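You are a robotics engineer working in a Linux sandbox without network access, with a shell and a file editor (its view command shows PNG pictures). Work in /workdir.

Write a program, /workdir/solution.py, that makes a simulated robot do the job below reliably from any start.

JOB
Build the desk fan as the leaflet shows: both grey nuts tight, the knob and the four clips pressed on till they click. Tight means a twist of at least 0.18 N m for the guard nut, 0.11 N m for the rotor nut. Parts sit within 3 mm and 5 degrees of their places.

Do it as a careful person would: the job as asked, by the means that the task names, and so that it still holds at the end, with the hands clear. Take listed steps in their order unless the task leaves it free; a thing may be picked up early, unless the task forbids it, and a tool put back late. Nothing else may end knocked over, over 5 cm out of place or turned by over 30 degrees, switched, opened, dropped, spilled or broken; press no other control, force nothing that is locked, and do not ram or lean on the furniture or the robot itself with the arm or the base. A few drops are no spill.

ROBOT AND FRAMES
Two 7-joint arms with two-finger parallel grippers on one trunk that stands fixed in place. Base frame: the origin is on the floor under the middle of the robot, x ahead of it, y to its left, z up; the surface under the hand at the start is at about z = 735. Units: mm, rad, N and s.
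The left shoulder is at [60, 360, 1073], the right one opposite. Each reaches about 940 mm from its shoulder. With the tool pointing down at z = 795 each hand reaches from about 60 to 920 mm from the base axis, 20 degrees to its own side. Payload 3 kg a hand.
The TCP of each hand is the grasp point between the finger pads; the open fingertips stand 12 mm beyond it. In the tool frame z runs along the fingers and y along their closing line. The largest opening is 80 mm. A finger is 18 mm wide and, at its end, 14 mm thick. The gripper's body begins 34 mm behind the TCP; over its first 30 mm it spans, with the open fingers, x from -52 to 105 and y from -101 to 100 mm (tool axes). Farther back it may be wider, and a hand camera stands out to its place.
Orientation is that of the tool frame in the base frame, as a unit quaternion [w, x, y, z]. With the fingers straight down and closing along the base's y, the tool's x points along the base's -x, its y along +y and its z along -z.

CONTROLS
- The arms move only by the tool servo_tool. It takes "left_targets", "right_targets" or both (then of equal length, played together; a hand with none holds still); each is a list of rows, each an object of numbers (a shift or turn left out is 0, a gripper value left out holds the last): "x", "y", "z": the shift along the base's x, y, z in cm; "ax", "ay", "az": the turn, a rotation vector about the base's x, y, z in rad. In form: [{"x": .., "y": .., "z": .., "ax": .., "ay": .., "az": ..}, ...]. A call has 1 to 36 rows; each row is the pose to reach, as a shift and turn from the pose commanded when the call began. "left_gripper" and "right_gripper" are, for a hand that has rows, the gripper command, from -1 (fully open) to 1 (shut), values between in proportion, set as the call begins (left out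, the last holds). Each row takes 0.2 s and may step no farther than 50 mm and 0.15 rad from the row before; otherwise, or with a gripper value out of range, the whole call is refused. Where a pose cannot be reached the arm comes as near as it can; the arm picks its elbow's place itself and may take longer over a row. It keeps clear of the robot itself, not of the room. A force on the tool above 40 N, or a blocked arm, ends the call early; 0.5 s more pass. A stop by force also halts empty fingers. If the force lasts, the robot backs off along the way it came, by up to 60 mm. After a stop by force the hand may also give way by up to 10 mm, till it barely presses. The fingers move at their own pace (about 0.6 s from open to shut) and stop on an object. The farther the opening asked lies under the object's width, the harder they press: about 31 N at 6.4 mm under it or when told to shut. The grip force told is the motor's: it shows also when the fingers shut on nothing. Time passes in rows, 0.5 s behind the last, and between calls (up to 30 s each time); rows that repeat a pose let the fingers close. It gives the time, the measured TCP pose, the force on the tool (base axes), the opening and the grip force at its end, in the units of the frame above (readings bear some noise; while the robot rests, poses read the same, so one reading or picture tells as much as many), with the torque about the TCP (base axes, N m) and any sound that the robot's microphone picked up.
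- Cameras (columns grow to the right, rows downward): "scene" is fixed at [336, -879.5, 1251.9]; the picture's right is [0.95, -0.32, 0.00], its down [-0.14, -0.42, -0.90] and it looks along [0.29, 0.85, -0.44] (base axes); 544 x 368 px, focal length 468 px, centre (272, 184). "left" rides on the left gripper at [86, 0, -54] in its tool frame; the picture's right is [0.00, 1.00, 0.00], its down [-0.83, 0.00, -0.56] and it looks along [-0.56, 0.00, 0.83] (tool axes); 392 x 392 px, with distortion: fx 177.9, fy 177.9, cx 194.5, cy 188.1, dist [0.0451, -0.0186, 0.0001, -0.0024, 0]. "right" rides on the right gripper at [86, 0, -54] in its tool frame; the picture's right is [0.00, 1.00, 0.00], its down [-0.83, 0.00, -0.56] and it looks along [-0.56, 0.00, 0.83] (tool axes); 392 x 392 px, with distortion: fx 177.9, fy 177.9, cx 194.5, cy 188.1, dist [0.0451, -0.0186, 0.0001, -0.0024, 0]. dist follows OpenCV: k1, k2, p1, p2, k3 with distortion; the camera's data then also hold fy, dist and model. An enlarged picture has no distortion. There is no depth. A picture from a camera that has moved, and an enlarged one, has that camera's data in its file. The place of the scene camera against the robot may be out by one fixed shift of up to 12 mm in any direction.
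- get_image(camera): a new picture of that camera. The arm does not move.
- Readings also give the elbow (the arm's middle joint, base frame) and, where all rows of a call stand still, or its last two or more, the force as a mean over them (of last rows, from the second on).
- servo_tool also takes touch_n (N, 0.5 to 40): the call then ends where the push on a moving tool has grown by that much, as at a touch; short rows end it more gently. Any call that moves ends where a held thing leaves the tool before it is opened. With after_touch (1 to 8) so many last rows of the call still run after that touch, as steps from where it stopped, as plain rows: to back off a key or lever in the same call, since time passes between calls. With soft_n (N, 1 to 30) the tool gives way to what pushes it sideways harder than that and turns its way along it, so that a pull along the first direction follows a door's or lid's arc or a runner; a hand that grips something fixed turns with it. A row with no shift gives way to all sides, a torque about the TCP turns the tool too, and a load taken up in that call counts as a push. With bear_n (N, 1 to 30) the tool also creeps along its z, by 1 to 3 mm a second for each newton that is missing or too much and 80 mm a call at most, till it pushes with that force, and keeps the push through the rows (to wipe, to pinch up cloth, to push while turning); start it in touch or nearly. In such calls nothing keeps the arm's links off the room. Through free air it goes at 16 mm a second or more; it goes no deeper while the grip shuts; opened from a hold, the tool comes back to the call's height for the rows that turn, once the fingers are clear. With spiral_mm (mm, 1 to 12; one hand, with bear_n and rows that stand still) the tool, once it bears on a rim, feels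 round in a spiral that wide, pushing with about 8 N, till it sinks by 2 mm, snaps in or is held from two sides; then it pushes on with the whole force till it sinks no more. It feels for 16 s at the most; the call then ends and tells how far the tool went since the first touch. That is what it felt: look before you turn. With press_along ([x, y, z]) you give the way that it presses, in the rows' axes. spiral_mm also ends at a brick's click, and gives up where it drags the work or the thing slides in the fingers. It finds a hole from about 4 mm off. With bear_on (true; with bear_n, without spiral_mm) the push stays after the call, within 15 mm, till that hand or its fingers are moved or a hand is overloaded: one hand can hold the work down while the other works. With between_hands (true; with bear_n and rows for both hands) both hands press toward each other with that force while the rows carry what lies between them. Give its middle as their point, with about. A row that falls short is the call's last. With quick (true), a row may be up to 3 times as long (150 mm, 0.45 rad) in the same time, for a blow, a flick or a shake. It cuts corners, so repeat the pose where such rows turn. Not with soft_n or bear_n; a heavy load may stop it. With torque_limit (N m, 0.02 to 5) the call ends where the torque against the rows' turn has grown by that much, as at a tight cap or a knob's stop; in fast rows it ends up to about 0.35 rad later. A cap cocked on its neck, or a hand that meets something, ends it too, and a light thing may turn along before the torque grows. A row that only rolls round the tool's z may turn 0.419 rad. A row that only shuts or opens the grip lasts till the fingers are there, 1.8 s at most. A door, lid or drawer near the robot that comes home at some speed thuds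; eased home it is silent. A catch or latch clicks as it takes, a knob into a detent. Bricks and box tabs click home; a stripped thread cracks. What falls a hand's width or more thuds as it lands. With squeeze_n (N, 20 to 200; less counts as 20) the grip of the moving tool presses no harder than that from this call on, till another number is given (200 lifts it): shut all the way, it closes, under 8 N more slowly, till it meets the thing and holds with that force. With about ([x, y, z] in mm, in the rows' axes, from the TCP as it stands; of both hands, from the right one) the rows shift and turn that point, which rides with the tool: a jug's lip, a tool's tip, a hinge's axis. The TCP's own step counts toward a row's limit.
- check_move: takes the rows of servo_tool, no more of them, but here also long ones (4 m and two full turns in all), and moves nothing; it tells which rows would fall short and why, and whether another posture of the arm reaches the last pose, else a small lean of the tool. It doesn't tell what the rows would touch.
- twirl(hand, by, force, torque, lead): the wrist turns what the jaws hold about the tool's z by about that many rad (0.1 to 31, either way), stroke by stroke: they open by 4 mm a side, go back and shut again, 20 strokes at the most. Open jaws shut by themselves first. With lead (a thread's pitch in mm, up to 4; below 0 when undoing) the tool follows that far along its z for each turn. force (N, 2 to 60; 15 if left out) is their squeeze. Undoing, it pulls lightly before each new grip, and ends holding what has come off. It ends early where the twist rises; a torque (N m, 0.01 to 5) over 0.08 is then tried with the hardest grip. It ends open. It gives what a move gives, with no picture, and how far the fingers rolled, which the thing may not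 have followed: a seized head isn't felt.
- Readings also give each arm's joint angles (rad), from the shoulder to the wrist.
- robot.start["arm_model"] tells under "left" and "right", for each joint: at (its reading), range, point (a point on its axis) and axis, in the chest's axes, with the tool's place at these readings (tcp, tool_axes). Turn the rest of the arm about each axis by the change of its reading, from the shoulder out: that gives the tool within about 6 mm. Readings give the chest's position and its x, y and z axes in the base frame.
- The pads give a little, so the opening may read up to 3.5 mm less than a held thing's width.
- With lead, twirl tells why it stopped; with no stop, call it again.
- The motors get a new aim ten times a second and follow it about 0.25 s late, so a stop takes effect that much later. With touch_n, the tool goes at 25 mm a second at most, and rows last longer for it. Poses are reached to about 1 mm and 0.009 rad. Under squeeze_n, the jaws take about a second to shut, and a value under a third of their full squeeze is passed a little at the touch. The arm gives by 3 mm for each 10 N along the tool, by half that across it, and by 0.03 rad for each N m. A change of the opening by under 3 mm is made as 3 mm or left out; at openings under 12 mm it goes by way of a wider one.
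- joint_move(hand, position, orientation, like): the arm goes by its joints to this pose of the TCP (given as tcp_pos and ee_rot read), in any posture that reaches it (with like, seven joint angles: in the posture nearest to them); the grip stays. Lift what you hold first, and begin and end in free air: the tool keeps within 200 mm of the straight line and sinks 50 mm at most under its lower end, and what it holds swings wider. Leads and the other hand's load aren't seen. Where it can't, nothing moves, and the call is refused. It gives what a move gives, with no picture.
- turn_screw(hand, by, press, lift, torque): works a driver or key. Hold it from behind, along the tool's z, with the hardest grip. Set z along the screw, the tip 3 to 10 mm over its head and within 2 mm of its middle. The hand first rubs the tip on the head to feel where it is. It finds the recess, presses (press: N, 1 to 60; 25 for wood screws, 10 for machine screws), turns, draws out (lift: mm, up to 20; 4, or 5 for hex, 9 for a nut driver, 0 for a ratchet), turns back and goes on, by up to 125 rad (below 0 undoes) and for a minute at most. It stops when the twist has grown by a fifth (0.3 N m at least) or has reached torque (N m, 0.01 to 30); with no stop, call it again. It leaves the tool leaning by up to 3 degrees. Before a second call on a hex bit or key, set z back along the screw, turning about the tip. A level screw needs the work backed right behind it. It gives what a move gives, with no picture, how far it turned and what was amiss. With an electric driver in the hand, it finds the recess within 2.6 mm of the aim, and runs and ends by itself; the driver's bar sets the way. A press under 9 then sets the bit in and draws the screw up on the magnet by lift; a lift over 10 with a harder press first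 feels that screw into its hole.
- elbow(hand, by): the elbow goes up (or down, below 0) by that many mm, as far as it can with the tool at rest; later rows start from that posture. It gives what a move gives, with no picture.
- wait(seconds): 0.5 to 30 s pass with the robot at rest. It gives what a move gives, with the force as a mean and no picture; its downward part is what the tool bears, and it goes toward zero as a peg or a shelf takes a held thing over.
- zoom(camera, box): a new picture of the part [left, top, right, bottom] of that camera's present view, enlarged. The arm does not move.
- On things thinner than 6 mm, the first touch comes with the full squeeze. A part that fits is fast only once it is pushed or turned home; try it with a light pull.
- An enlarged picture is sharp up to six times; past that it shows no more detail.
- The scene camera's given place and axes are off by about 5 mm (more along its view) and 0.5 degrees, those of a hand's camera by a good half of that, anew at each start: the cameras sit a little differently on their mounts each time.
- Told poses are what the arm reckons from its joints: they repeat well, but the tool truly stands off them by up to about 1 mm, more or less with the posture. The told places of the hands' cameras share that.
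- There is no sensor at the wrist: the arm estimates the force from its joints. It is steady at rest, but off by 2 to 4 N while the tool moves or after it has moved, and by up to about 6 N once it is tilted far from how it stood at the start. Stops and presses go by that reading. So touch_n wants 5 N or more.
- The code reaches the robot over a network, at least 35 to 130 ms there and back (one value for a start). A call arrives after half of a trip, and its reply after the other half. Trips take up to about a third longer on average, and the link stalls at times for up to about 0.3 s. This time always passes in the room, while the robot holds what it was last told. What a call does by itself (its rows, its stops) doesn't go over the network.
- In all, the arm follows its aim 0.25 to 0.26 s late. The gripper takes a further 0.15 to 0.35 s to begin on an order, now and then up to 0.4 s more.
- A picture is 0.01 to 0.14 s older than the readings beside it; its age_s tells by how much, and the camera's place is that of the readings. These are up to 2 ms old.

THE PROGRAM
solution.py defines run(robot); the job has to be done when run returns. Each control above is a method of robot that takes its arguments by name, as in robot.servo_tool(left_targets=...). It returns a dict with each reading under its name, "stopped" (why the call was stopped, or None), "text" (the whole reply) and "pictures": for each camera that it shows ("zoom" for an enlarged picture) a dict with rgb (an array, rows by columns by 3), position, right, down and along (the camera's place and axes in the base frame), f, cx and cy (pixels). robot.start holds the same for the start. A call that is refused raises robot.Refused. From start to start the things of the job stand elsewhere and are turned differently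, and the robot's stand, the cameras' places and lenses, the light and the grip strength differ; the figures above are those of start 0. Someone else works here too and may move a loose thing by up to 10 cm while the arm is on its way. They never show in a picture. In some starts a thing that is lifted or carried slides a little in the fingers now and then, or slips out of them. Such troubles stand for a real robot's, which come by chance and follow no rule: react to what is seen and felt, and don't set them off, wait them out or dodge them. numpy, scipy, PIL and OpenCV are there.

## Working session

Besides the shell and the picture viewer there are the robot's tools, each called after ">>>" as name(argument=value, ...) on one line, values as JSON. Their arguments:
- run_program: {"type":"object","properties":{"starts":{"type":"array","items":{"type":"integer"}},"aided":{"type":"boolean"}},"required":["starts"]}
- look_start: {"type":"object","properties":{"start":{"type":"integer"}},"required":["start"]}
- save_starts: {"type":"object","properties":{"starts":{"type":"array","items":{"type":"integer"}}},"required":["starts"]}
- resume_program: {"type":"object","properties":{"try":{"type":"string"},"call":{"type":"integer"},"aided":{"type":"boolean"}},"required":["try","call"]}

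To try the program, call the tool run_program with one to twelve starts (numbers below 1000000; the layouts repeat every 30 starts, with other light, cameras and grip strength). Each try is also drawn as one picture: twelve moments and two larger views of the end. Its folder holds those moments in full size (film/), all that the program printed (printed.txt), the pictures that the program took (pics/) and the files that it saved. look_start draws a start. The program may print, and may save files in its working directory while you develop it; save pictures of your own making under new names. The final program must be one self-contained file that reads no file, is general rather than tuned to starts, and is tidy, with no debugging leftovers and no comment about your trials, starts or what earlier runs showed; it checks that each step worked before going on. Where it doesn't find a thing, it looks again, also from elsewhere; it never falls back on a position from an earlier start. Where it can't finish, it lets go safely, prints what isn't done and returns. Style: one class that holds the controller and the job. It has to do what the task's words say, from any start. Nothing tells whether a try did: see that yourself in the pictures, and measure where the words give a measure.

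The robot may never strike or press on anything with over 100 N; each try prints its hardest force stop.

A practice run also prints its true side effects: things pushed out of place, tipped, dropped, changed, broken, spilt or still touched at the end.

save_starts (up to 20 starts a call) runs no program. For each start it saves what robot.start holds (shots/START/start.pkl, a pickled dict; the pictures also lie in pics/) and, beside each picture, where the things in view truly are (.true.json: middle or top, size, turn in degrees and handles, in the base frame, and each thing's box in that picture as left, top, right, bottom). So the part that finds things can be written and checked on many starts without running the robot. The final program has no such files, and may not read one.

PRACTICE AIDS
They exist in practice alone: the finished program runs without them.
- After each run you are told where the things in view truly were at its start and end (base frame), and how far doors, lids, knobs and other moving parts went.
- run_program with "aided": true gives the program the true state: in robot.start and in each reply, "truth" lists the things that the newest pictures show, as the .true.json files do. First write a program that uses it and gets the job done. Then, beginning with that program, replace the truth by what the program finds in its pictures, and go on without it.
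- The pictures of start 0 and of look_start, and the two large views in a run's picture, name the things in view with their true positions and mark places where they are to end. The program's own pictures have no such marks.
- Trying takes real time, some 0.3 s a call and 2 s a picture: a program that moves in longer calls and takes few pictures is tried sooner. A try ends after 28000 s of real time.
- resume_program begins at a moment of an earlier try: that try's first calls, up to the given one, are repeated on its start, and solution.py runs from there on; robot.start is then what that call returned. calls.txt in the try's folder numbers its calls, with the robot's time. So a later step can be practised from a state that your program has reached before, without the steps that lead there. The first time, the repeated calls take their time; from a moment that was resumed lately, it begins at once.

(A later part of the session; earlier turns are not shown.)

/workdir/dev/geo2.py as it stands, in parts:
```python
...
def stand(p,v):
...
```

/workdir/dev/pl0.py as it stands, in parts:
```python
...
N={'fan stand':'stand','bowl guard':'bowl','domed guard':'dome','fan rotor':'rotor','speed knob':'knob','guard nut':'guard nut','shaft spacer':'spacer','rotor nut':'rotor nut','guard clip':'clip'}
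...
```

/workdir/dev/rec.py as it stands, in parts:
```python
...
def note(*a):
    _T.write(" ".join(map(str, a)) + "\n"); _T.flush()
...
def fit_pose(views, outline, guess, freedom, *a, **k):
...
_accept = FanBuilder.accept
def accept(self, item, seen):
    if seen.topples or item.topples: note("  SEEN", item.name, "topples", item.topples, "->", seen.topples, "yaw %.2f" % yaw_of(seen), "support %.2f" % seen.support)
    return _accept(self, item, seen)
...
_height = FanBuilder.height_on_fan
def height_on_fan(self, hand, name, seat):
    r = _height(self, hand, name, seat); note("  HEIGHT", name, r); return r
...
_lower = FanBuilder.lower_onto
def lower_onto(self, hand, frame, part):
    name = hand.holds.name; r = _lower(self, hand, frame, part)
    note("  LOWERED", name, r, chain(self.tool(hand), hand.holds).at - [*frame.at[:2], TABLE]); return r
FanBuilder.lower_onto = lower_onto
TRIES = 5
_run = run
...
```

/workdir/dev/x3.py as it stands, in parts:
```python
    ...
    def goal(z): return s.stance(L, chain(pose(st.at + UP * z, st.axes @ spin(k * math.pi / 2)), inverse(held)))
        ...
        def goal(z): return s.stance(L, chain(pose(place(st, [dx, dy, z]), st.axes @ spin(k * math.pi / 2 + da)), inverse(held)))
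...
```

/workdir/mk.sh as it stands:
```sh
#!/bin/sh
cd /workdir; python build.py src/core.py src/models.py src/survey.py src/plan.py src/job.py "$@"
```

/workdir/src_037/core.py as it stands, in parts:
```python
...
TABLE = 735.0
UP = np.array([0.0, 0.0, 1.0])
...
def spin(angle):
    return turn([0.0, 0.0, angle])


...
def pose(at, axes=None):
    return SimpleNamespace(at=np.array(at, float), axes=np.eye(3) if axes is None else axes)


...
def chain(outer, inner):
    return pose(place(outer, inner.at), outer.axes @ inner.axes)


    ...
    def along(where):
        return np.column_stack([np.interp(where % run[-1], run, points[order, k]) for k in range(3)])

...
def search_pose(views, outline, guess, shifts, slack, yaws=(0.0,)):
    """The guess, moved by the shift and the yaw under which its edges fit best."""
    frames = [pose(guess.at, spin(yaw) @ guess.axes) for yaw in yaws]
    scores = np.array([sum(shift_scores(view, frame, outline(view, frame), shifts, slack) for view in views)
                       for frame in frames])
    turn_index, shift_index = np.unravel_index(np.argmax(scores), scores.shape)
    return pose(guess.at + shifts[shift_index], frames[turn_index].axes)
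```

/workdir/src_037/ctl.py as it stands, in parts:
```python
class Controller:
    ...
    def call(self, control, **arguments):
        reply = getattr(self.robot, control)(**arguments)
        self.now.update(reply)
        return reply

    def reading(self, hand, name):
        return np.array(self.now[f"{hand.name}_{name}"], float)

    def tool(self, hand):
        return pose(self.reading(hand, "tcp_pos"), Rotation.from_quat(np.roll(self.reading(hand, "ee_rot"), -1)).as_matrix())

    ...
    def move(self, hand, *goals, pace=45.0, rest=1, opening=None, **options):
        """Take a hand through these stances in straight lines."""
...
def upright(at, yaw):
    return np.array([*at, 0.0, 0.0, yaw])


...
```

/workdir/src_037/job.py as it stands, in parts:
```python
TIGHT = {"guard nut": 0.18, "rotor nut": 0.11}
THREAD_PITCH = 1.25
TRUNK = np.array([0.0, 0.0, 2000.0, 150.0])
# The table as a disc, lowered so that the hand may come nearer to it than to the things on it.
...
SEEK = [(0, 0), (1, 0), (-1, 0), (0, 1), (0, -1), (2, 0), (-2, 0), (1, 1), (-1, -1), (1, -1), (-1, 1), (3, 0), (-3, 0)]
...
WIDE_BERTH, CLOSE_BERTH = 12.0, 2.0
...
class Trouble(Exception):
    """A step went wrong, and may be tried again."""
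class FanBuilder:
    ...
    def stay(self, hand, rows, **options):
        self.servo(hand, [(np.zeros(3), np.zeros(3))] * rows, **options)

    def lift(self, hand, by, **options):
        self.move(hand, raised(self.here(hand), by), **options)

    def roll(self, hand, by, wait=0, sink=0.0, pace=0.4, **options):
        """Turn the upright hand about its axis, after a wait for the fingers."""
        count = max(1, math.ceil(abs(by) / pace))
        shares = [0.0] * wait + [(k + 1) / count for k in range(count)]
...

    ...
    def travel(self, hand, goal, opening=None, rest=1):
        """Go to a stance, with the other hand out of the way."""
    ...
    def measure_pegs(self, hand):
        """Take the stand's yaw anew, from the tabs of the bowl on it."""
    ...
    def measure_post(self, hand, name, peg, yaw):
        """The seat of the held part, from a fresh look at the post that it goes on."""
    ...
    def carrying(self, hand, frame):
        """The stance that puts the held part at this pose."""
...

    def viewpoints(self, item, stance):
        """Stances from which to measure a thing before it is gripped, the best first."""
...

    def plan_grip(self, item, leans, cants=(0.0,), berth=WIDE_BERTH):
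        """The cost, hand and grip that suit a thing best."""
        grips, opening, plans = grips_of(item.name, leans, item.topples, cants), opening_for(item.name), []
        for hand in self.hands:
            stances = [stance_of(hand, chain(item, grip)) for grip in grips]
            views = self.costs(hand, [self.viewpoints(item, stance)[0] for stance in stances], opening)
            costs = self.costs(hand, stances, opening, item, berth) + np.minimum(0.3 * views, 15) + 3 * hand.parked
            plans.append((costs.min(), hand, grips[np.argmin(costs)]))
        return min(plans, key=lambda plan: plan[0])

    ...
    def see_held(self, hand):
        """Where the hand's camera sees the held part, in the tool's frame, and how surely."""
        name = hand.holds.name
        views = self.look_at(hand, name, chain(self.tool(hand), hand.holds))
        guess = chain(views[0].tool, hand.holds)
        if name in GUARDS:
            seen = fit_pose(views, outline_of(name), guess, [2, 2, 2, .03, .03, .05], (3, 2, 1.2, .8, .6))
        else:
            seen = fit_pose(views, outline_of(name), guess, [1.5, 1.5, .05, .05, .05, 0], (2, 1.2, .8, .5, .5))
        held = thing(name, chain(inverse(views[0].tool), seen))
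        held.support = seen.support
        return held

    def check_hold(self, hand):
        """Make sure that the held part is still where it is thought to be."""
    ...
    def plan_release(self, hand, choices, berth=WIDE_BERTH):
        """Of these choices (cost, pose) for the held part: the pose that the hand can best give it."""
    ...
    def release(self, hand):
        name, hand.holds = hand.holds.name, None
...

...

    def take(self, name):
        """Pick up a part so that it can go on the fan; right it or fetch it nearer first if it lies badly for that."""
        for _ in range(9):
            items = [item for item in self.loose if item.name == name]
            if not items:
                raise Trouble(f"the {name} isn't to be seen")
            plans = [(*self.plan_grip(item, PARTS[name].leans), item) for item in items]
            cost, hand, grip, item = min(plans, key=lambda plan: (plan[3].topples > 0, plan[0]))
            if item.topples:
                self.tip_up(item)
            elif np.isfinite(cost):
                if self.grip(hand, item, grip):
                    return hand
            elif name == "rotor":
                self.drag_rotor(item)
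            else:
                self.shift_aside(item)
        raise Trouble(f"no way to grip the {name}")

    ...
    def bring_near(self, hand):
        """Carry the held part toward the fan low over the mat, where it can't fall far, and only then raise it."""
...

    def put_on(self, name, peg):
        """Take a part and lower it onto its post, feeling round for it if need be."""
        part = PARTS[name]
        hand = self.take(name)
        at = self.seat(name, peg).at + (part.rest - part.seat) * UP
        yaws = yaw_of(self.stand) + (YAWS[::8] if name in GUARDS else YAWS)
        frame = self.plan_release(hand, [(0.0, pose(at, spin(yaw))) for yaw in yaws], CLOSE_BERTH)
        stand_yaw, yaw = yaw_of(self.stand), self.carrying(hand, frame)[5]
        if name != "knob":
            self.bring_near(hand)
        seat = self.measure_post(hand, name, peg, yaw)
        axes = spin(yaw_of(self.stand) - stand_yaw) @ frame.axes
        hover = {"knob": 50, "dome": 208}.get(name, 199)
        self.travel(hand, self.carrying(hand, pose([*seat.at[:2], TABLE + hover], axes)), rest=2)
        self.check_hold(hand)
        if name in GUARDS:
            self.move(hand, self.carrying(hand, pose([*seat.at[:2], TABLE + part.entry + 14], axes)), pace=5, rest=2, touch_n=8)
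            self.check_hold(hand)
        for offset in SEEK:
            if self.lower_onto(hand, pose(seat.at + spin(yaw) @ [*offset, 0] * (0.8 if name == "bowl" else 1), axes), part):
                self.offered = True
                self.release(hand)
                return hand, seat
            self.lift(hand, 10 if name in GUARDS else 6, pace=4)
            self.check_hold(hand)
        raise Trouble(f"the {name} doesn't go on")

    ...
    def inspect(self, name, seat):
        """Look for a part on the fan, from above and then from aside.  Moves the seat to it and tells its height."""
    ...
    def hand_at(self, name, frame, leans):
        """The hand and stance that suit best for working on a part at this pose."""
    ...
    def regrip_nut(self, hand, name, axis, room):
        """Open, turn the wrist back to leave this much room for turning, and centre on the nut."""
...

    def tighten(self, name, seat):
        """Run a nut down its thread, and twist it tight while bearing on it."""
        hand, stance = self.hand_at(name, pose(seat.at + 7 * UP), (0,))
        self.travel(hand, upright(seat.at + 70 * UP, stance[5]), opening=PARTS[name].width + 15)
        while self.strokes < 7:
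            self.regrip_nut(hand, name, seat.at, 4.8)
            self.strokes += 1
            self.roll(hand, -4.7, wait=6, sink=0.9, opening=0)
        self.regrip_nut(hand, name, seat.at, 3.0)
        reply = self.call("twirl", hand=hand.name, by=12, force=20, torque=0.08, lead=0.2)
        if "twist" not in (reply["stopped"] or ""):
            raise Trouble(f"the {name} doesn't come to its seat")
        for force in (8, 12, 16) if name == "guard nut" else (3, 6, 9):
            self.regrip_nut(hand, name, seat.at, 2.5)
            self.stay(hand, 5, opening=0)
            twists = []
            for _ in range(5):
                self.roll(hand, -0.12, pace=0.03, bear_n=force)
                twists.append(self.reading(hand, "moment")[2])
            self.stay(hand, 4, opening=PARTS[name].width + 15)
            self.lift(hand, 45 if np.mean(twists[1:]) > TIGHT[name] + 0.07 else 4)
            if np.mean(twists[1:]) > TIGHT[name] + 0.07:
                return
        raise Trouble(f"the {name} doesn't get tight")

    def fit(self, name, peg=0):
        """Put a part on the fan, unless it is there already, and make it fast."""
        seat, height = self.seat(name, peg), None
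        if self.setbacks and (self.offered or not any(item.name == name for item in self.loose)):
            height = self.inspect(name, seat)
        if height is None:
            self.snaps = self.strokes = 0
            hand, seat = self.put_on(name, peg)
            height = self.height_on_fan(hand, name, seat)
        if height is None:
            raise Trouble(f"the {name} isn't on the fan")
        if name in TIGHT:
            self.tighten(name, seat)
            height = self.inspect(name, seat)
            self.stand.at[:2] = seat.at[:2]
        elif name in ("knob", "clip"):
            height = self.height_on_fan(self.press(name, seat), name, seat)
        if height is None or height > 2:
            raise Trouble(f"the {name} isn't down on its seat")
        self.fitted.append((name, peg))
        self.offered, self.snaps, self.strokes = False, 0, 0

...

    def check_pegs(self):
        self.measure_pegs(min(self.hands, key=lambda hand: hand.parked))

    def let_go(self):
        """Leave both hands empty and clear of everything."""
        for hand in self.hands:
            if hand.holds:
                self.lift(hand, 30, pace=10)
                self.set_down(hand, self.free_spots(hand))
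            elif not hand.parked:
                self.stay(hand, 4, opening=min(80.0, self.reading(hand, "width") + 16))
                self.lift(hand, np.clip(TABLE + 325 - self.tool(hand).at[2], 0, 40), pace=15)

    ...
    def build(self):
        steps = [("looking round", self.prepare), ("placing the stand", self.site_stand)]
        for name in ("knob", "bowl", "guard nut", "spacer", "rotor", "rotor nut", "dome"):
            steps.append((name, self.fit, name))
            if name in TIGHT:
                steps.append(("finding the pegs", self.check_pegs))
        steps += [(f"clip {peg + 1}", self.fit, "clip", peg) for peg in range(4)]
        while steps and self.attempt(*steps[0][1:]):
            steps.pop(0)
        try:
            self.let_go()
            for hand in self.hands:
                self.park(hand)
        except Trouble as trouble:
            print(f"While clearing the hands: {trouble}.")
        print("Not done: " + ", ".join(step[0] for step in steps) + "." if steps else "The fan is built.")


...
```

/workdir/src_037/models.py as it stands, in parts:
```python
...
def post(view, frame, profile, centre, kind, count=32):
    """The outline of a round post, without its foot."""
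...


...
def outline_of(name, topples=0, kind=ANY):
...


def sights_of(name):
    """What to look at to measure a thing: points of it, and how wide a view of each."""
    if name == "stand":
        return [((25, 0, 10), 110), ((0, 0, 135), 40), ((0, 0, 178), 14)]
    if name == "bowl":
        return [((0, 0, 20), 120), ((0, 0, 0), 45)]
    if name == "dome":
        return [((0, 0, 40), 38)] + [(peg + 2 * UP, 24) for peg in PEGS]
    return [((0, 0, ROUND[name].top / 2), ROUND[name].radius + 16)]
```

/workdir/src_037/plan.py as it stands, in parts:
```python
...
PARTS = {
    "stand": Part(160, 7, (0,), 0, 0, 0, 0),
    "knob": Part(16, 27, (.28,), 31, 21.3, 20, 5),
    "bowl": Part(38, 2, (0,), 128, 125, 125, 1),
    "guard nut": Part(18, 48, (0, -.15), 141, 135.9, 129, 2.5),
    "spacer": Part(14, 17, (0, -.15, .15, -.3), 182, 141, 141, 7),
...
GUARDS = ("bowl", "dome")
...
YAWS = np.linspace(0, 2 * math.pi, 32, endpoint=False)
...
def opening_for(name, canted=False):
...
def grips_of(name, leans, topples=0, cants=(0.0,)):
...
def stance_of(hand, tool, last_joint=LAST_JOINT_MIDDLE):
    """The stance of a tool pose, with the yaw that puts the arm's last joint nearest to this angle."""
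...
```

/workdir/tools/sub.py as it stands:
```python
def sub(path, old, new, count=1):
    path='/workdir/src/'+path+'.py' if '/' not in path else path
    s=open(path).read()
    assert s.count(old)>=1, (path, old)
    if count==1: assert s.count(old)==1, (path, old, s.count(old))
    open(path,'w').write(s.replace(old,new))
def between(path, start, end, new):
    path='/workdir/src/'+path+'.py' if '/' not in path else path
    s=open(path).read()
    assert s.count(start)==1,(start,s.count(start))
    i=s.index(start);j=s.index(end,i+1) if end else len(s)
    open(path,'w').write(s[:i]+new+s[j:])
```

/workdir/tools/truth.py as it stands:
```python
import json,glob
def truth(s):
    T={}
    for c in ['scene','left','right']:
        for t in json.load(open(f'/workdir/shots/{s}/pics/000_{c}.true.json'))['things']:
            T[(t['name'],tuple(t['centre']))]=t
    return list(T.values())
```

```bash
cd /workdir
python - <<'EOF'
exec(open('tools/sub.py').read())
between('job','    def tighten(self','    def fit(self','''    def reach_nut(self, name, seat):
        hand, stance = self.hand_at(name, pose(seat.at + 7 * UP), (0,))
        self.travel(hand, upright(seat.at + 70 * UP, stance[5]), opening=PARTS[name].width + 15)
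        return hand

    def run_down(self, name, seat):
        """Run a nut down its thread: most of the way in long strokes, and the rest with a feel for the seat."""
        hand = self.reach_nut(name, seat)
        while self.strokes < 7:
            self.regrip_nut(hand, name, seat.at, 4.8)
            self.strokes += 1
            self.roll(hand, -4.7, wait=6, sink=0.9, opening=0)
        self.regrip_nut(hand, name, seat.at, 3.0)
        reply = self.call("twirl", hand=hand.name, by=12, force=20, torque=0.08, lead=0.2)
        if "twist" not in (reply["stopped"] or ""):
            raise Trouble(f"the {name} doesn't come to its seat")
        return hand

    def twists(self, hand, count, by, **options):
        """The wrist's twist reading after each of so many small clockwise turns."""
        readings = []
        for _ in range(count):
            self.roll(hand, -by, pace=0.03, **options)
            readings.append(self.reading(hand, "moment")[2])
        return readings

    def tighten(self, name, seat):
        """Twist a nut tight, bearing on it so that the stand doesn't turn along.  Tells its height over its seat."""
        hand = self.run_down(name, seat)
        for force in BEARING[name]:
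            self.regrip_nut(hand, name, seat.at, 3.0)
            idle = np.mean(self.twists(hand, 8, 0.03))
            self.stay(hand, 5, opening=0)
            twist = np.mean(self.twists(hand, 5, 0.12, bear_n=force)[1:]) - idle
            self.stay(hand, 4, opening=PARTS[name].width + 15)
            self.lift(hand, 45)
            height = self.inspect(name, seat)
            self.stand.at[:2] = seat.at[:2]
            if height is None or twist > TIGHT[name] + 0.06:
                return height
            hand = self.reach_nut(name, seat)
        raise Trouble(f"the {name} doesn't get tight")

''')
sub('job','''            self.tighten(name, seat)
            height = self.inspect(name, seat)
            self.stand.at[:2] = seat.at[:2]
''','''            height = self.tighten(name, seat)
''')
sub('job','''THREAD_PITCH = 1.25
''','''BEARING = {"guard nut": (8, 12, 16), "rotor nut": (3, 6, 9)}
''')
sub('job','''        if height is None:
            self.snaps = self.strokes = 0
''','''        if height is None:
            self.snaps = self.strokes = 0
            if name in ("spacer", "dome"):  # the stand may have turned while the nut was twisted
                self.measure_pegs(min(self.hands, key=lambda hand: hand.parked))
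''')
between('job','    def check_pegs','    def let_go','')
between('job','''        for name in ("knob", "bowl", "guard nut", "spacer", "rotor", "rotor nut", "dome"):
            steps''','''        steps += [(f"clip''','''        steps += [(name, self.fit, name) for name in ("knob", "bowl", "guard nut", "spacer", "rotor", "rotor nut", "dome")]
''')
between('job','    def put_on(self','    def height_on_fan','''    def offer(self, hand, seat, yaw, offsets):
        """Lower the held part onto its post, feeling round for it at these offsets.  Tells whether it went on."""
        name = hand.holds.name
        part, hover = PARTS[name], {"knob": 50, "dome": 208}.get(name, 199)
        self.travel(hand, self.carrying(hand, pose([*seat.at[:2], TABLE + hover], seat.axes)), rest=2)
        self.check_hold(hand)
        if name in GUARDS:
            self.move(hand, self.carrying(hand, pose([*seat.at[:2], TABLE + part.entry + 14], seat.axes)), pace=5, rest=2, touch_n=8)
            self.check_hold(hand)
        for offset in offsets:
            if self.lower_onto(hand, pose(seat.at + spin(yaw) @ [*offset, 0] * (0.8 if name == "bowl" else 1), seat.axes)):
                return True
            self.lift(hand, 10 if name in GUARDS else 6, pace=4)
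            self.check_hold(hand)
        self.lift(hand, TABLE + hover - chain(self.tool(hand), hand.holds).at[2], pace=15)
        return False

    def put_on(self, name, peg):
        """Take a part and leave it on its post.  Tells the hand that did so, and the part's seat."""
        part = PARTS[name]
        rest = chain(self.seat(name, peg), pose((part.rest - part.seat) * UP))
        hand = self.take(name, rest)
        choices = [(0.0, chain(rest, pose([0, 0, 0], spin(yaw)))) for yaw in (YAWS[::8] if name in GUARDS else YAWS)]
        frame = self.plan_release(hand, choices, CLOSE_BERTH)
        yaw = self.carrying(hand, frame)[5]
        if name != "knob":
            self.bring_near(hand)
        for offsets in (SEEK[:3], SEEK):
            seat = self.measure_post(hand, name, peg, yaw)
            if self.offer(hand, pose(seat.at, self.stand.axes @ rest.axes.T @ frame.axes), yaw, offsets):
                self.offered = True
                self.release(hand)
                return hand, seat
        raise Trouble(f"the {name} doesn't go on")

''')
sub('job','''    def lower_onto(self, hand, frame, part):''','''    def lower_onto(self, hand, frame):''')
sub('job','''        name = hand.holds.name
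        self.move(hand, stance(part.entry + 3), pace=5, touch_n=8)''','''        name, part = hand.holds.name, PARTS[hand.holds.name]
        self.move(hand, stance(part.entry + 3), pace=5, touch_n=8)''')
between('job','    def plan_grip','    def accept','''    def plan_grip(self, item, leans, cants=(0.0,), berth=WIDE_BERTH, goal=None):
        """The cost, hand and grip that suit best to take a thing, and to leave it at a goal."""
        grips, opening, plans = grips_of(item.name, leans, item.topples, cants), opening_for(item.name), []
        for hand in self.hands:
            stances = [stance_of(hand, chain(item, grip)) for grip in grips]
            views = self.costs(hand, [self.viewpoints(item, stance)[0] for stance in stances], opening)
            costs = self.costs(hand, stances, opening, item, berth) + np.minimum(0.3 * views, 15) + 3 * hand.parked
            if goal:
                leaving = self.costs(hand, [stance_of(hand, chain(goal, grip)) for grip in grips], opening, item, CLOSE_BERTH)
                costs += 0.3 * np.repeat(leaving.reshape(len(leans), -1).min(1), len(grips) // len(leans))
            plans.append((costs.min(), hand, grips[np.argmin(costs)]))
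        return min(plans, key=lambda plan: plan[0])

''')
sub('job','''    def take(self, name):
        """Pick up a part so that it can go on the fan; right''','''    def take(self, name, goal):
        """Pick up a part so that it can go to its goal; right''')
sub('job','''self.plan_grip(item, PARTS[name].leans), item)''','''self.plan_grip(item, PARTS[name].leans, goal=goal), item)''')
sub('job','''        if name in GUARDS:
            seen = fit_pose(views, outline_of(name), guess, [2, 2, 2, .03, .03, .05]''','''        if name == "dome":
            guess = search_pose(views, dome_outline, guess, np.zeros((1, 3)), 1.0, np.linspace(-.2, .2, 27))
        if name in GUARDS:
            seen = fit_pose(views, outline_of(name), guess, [2, 2, 2, .03, .03, .05]''')
sub('/workdir/dev/rec.py','''def lower_onto(self, hand, frame, part):
    name = hand.holds.name; r = _lower(self, hand, frame, part)''','''def lower_onto(self, hand, frame):
    name = hand.holds.name; r = _lower(self, hand, frame)''')
sub('/workdir/dev/rec.py','''TRIES = 5''','''_twists = FanBuilder.twists
def twists(self, hand, count, by, **o):
    r = _twists(self, hand, count, by, **o); note("  TWISTS", o, np.array(r), "mean %.2f" % np.mean(r[bool(o):])); return r
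FanBuilder.twists = twists
TRIES = 6''')
EOF
cat dev/pl0.py
```

```text
import sys,pickle,time
sys.path.insert(0,'/workdir/tools')
exec(''.join(open('/workdir/src/'+f+'.py').read() for f in('core','models','survey','plan','job')))
from truth import truth
N={'fan stand':'stand','bowl guard':'bowl','domed guard':'dome','fan rotor':'rotor','speed knob':'knob','guard nut':'guard nut','shaft spacer':'spacer','rotor nut':'rotor nut','guard clip':'clip'}
for s in map(int,sys.argv[1:]) if sys.argv[1:] else range(30):
    t0=time.time()
    b=FanBuilder(SimpleNamespace(start=pickle.load(open(f'/workdir/shots/{s}/start.pkl','rb'))))
    for t in truth(s):
        if t['name'] not in N: continue
        n=N[t['name']];at=np.array([*t['centre'][:2],TABLE]);a=math.radians(t['yaw'])
        if n=='stand': b.stand=thing(n,pose(at-25*heading(a-math.pi/2),spin(a-math.pi/2)))
        else: b.loose.append(thing(n,pose(at,spin(a*(n in GUARDS)))))
    b.map_room((CELLS[...,0]>230)&(CELLS[...,1]<330)&(CELLS[...,1]>-380))
    spot=b.work_spot();pre=''
    for it in list(b.loose):
        if np.linalg.norm(it.at-spot)<elbow_room(it.name)-CELL:
            c,h,g=b.plan_grip(it,ANY_LEAN);b.loose=[i for i in b.loose if i is not it];h.holds=thing(it.name,inverse(g));it.at=b.plan_release(h,b.free_spots(h,[thing('stand',pose(spot))])).at;h.holds=None;b.loose.append(it);pre+=f'ASIDE {it.name} {c:.0f} {it.at[:2]}'
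    c,h,g=b.plan_grip(b.stand,(0,));yaws=b.stand_choices(spot)
    h.holds=thing('stand',inverse(g));b.now[h.name+'_tcp_pos']=chain(b.stand,g).at;b.stand=None
    f=b.plan_release(h,yaws);b.stand=thing('stand',f);h.holds=None
    out=f"{s}: {pre} {spot[:2].astype(int)} {yaw_of(f):.1f} c{c:.0f}{h.name[0]}"
    for n,peg in [(n,0) for n in("knob","bowl","guard nut","spacer","rotor","rotor nut","dome")]+[('clip',k) for k in range(4)]:
        c,h,g,it=min([(*b.plan_grip(i,PARTS[n].leans),i) for i in b.loose if i.name==n],key=lambda p:p[0])
        tag=''
        if not np.isfinite(c):
            c,h,g=b.plan_grip(it,ANY_LEAN);tag='F'
        lean=math.acos(min(1,-g.axes[2,2]))
        out+=f" | {n[0]+n[-1]} {tag}{h.name[0]}{c:.0f}"+(f"/{lean:.2f}" if lean>.01 and n!='knob' else '')
        if tag: g=grips_of(n,PARTS[n].leans)[0]
        b.loose=[i for i in b.loose if i is not it];h.holds=thing(n,inverse(g));p=PARTS[n]
        try:
            f=b.plan_release(h,[(0,pose(b.seat(n,peg).at+(p.rest-p.seat)*UP,spin(y))) for y in yaw_of(b.stand)+(YAWS[::8] if n in GUARDS else YAWS)],2)
            out+=" %.0f"%b.costs(h,[b.carrying(h,f)],opening_for(n),berth=2)[0]
        except Trouble: out+=' XX'
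        h.holds=None
        if n in('knob','clip'):
            try: b.hand_at(n,b.seat(n,peg),p.leans[:1])
            except Trouble: out+=' PP'
        b.fitted.append((n,peg))
    print(out.replace('0.','.').replace(' | ','|'),'%.0fs'%(time.time()-t0))
```

```bash
cd /workdir && sed -i 's/b.plan_grip(i,PARTS\[n\].leans),i)/b.plan_grip(i,PARTS[n].leans,goal=chain(b.seat(n,peg),pose((PARTS[n].rest-PARTS[n].seat)*UP))),i)/' dev/pl0.py && python dev/pl0.py 2>&1 | cut -c1-210 | grep -E "XX|PP|inf|F[lr]" ; ./mk.sh dev/rec.py; python -m pyflakes solution.py 2>&1 | head
```

```text
4:  [420   0] -.8 c3r|kb l39 41|bl l6 9|gt r15 40|sr l37/.15 53|rr Fl30/.30 0|rt r3 0|de r3 1|cp r5 7|cp r13 33|cp r12 7|cp r21/.15 11 5s
7:  [412   5] -.8 c6r|kb l35 41|bl l6 9|gt r15 40|sr l18 49|rr l4 0|rt r3 0|de r3 1|cp r5 7|cp r13 33|cp r5 8|cp Fr37/.45 6 4s
14:  [420   0] -.8 c4r|kb r44 35|bl l6 9|gt r24 40|sr l20 49|rr Fl68/.60 0|rt l13 0|de r3 1|cp r5 7|cp r13 33|cp r11 7|cp Fl53/.60 33 5s
18:  [420   0] -.8 c4l|kb l47 41|bl l6 9|gt l21 40|sr r35/.15 53|rr l4 0|rt r12 0|de r3 1|cp r5 7|cp l14 6|cp r15 7|cp Fr42/.45 6 4s
24:  [347 -32] .8 c10r|kb l33 35|bl l6 9|gt r17 40|sr r36/.15 53|rr l6 2|rt l23/.15 8|de r3 1|cp r12 32|cp r18 29|cp r23/.30 25|cp Fl36/.45 9 5s
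25:  [347  32] -.6 c24r|kb r26 35|bl l6 11|gt r28 42|sr r18 51|rr Flinf 0|rt r9 2|de r3 2|cp r6 10|cp l9 11|cp r12 29|cp l26/.15 17 4s
built
python3.13: No module named pyflakes
```

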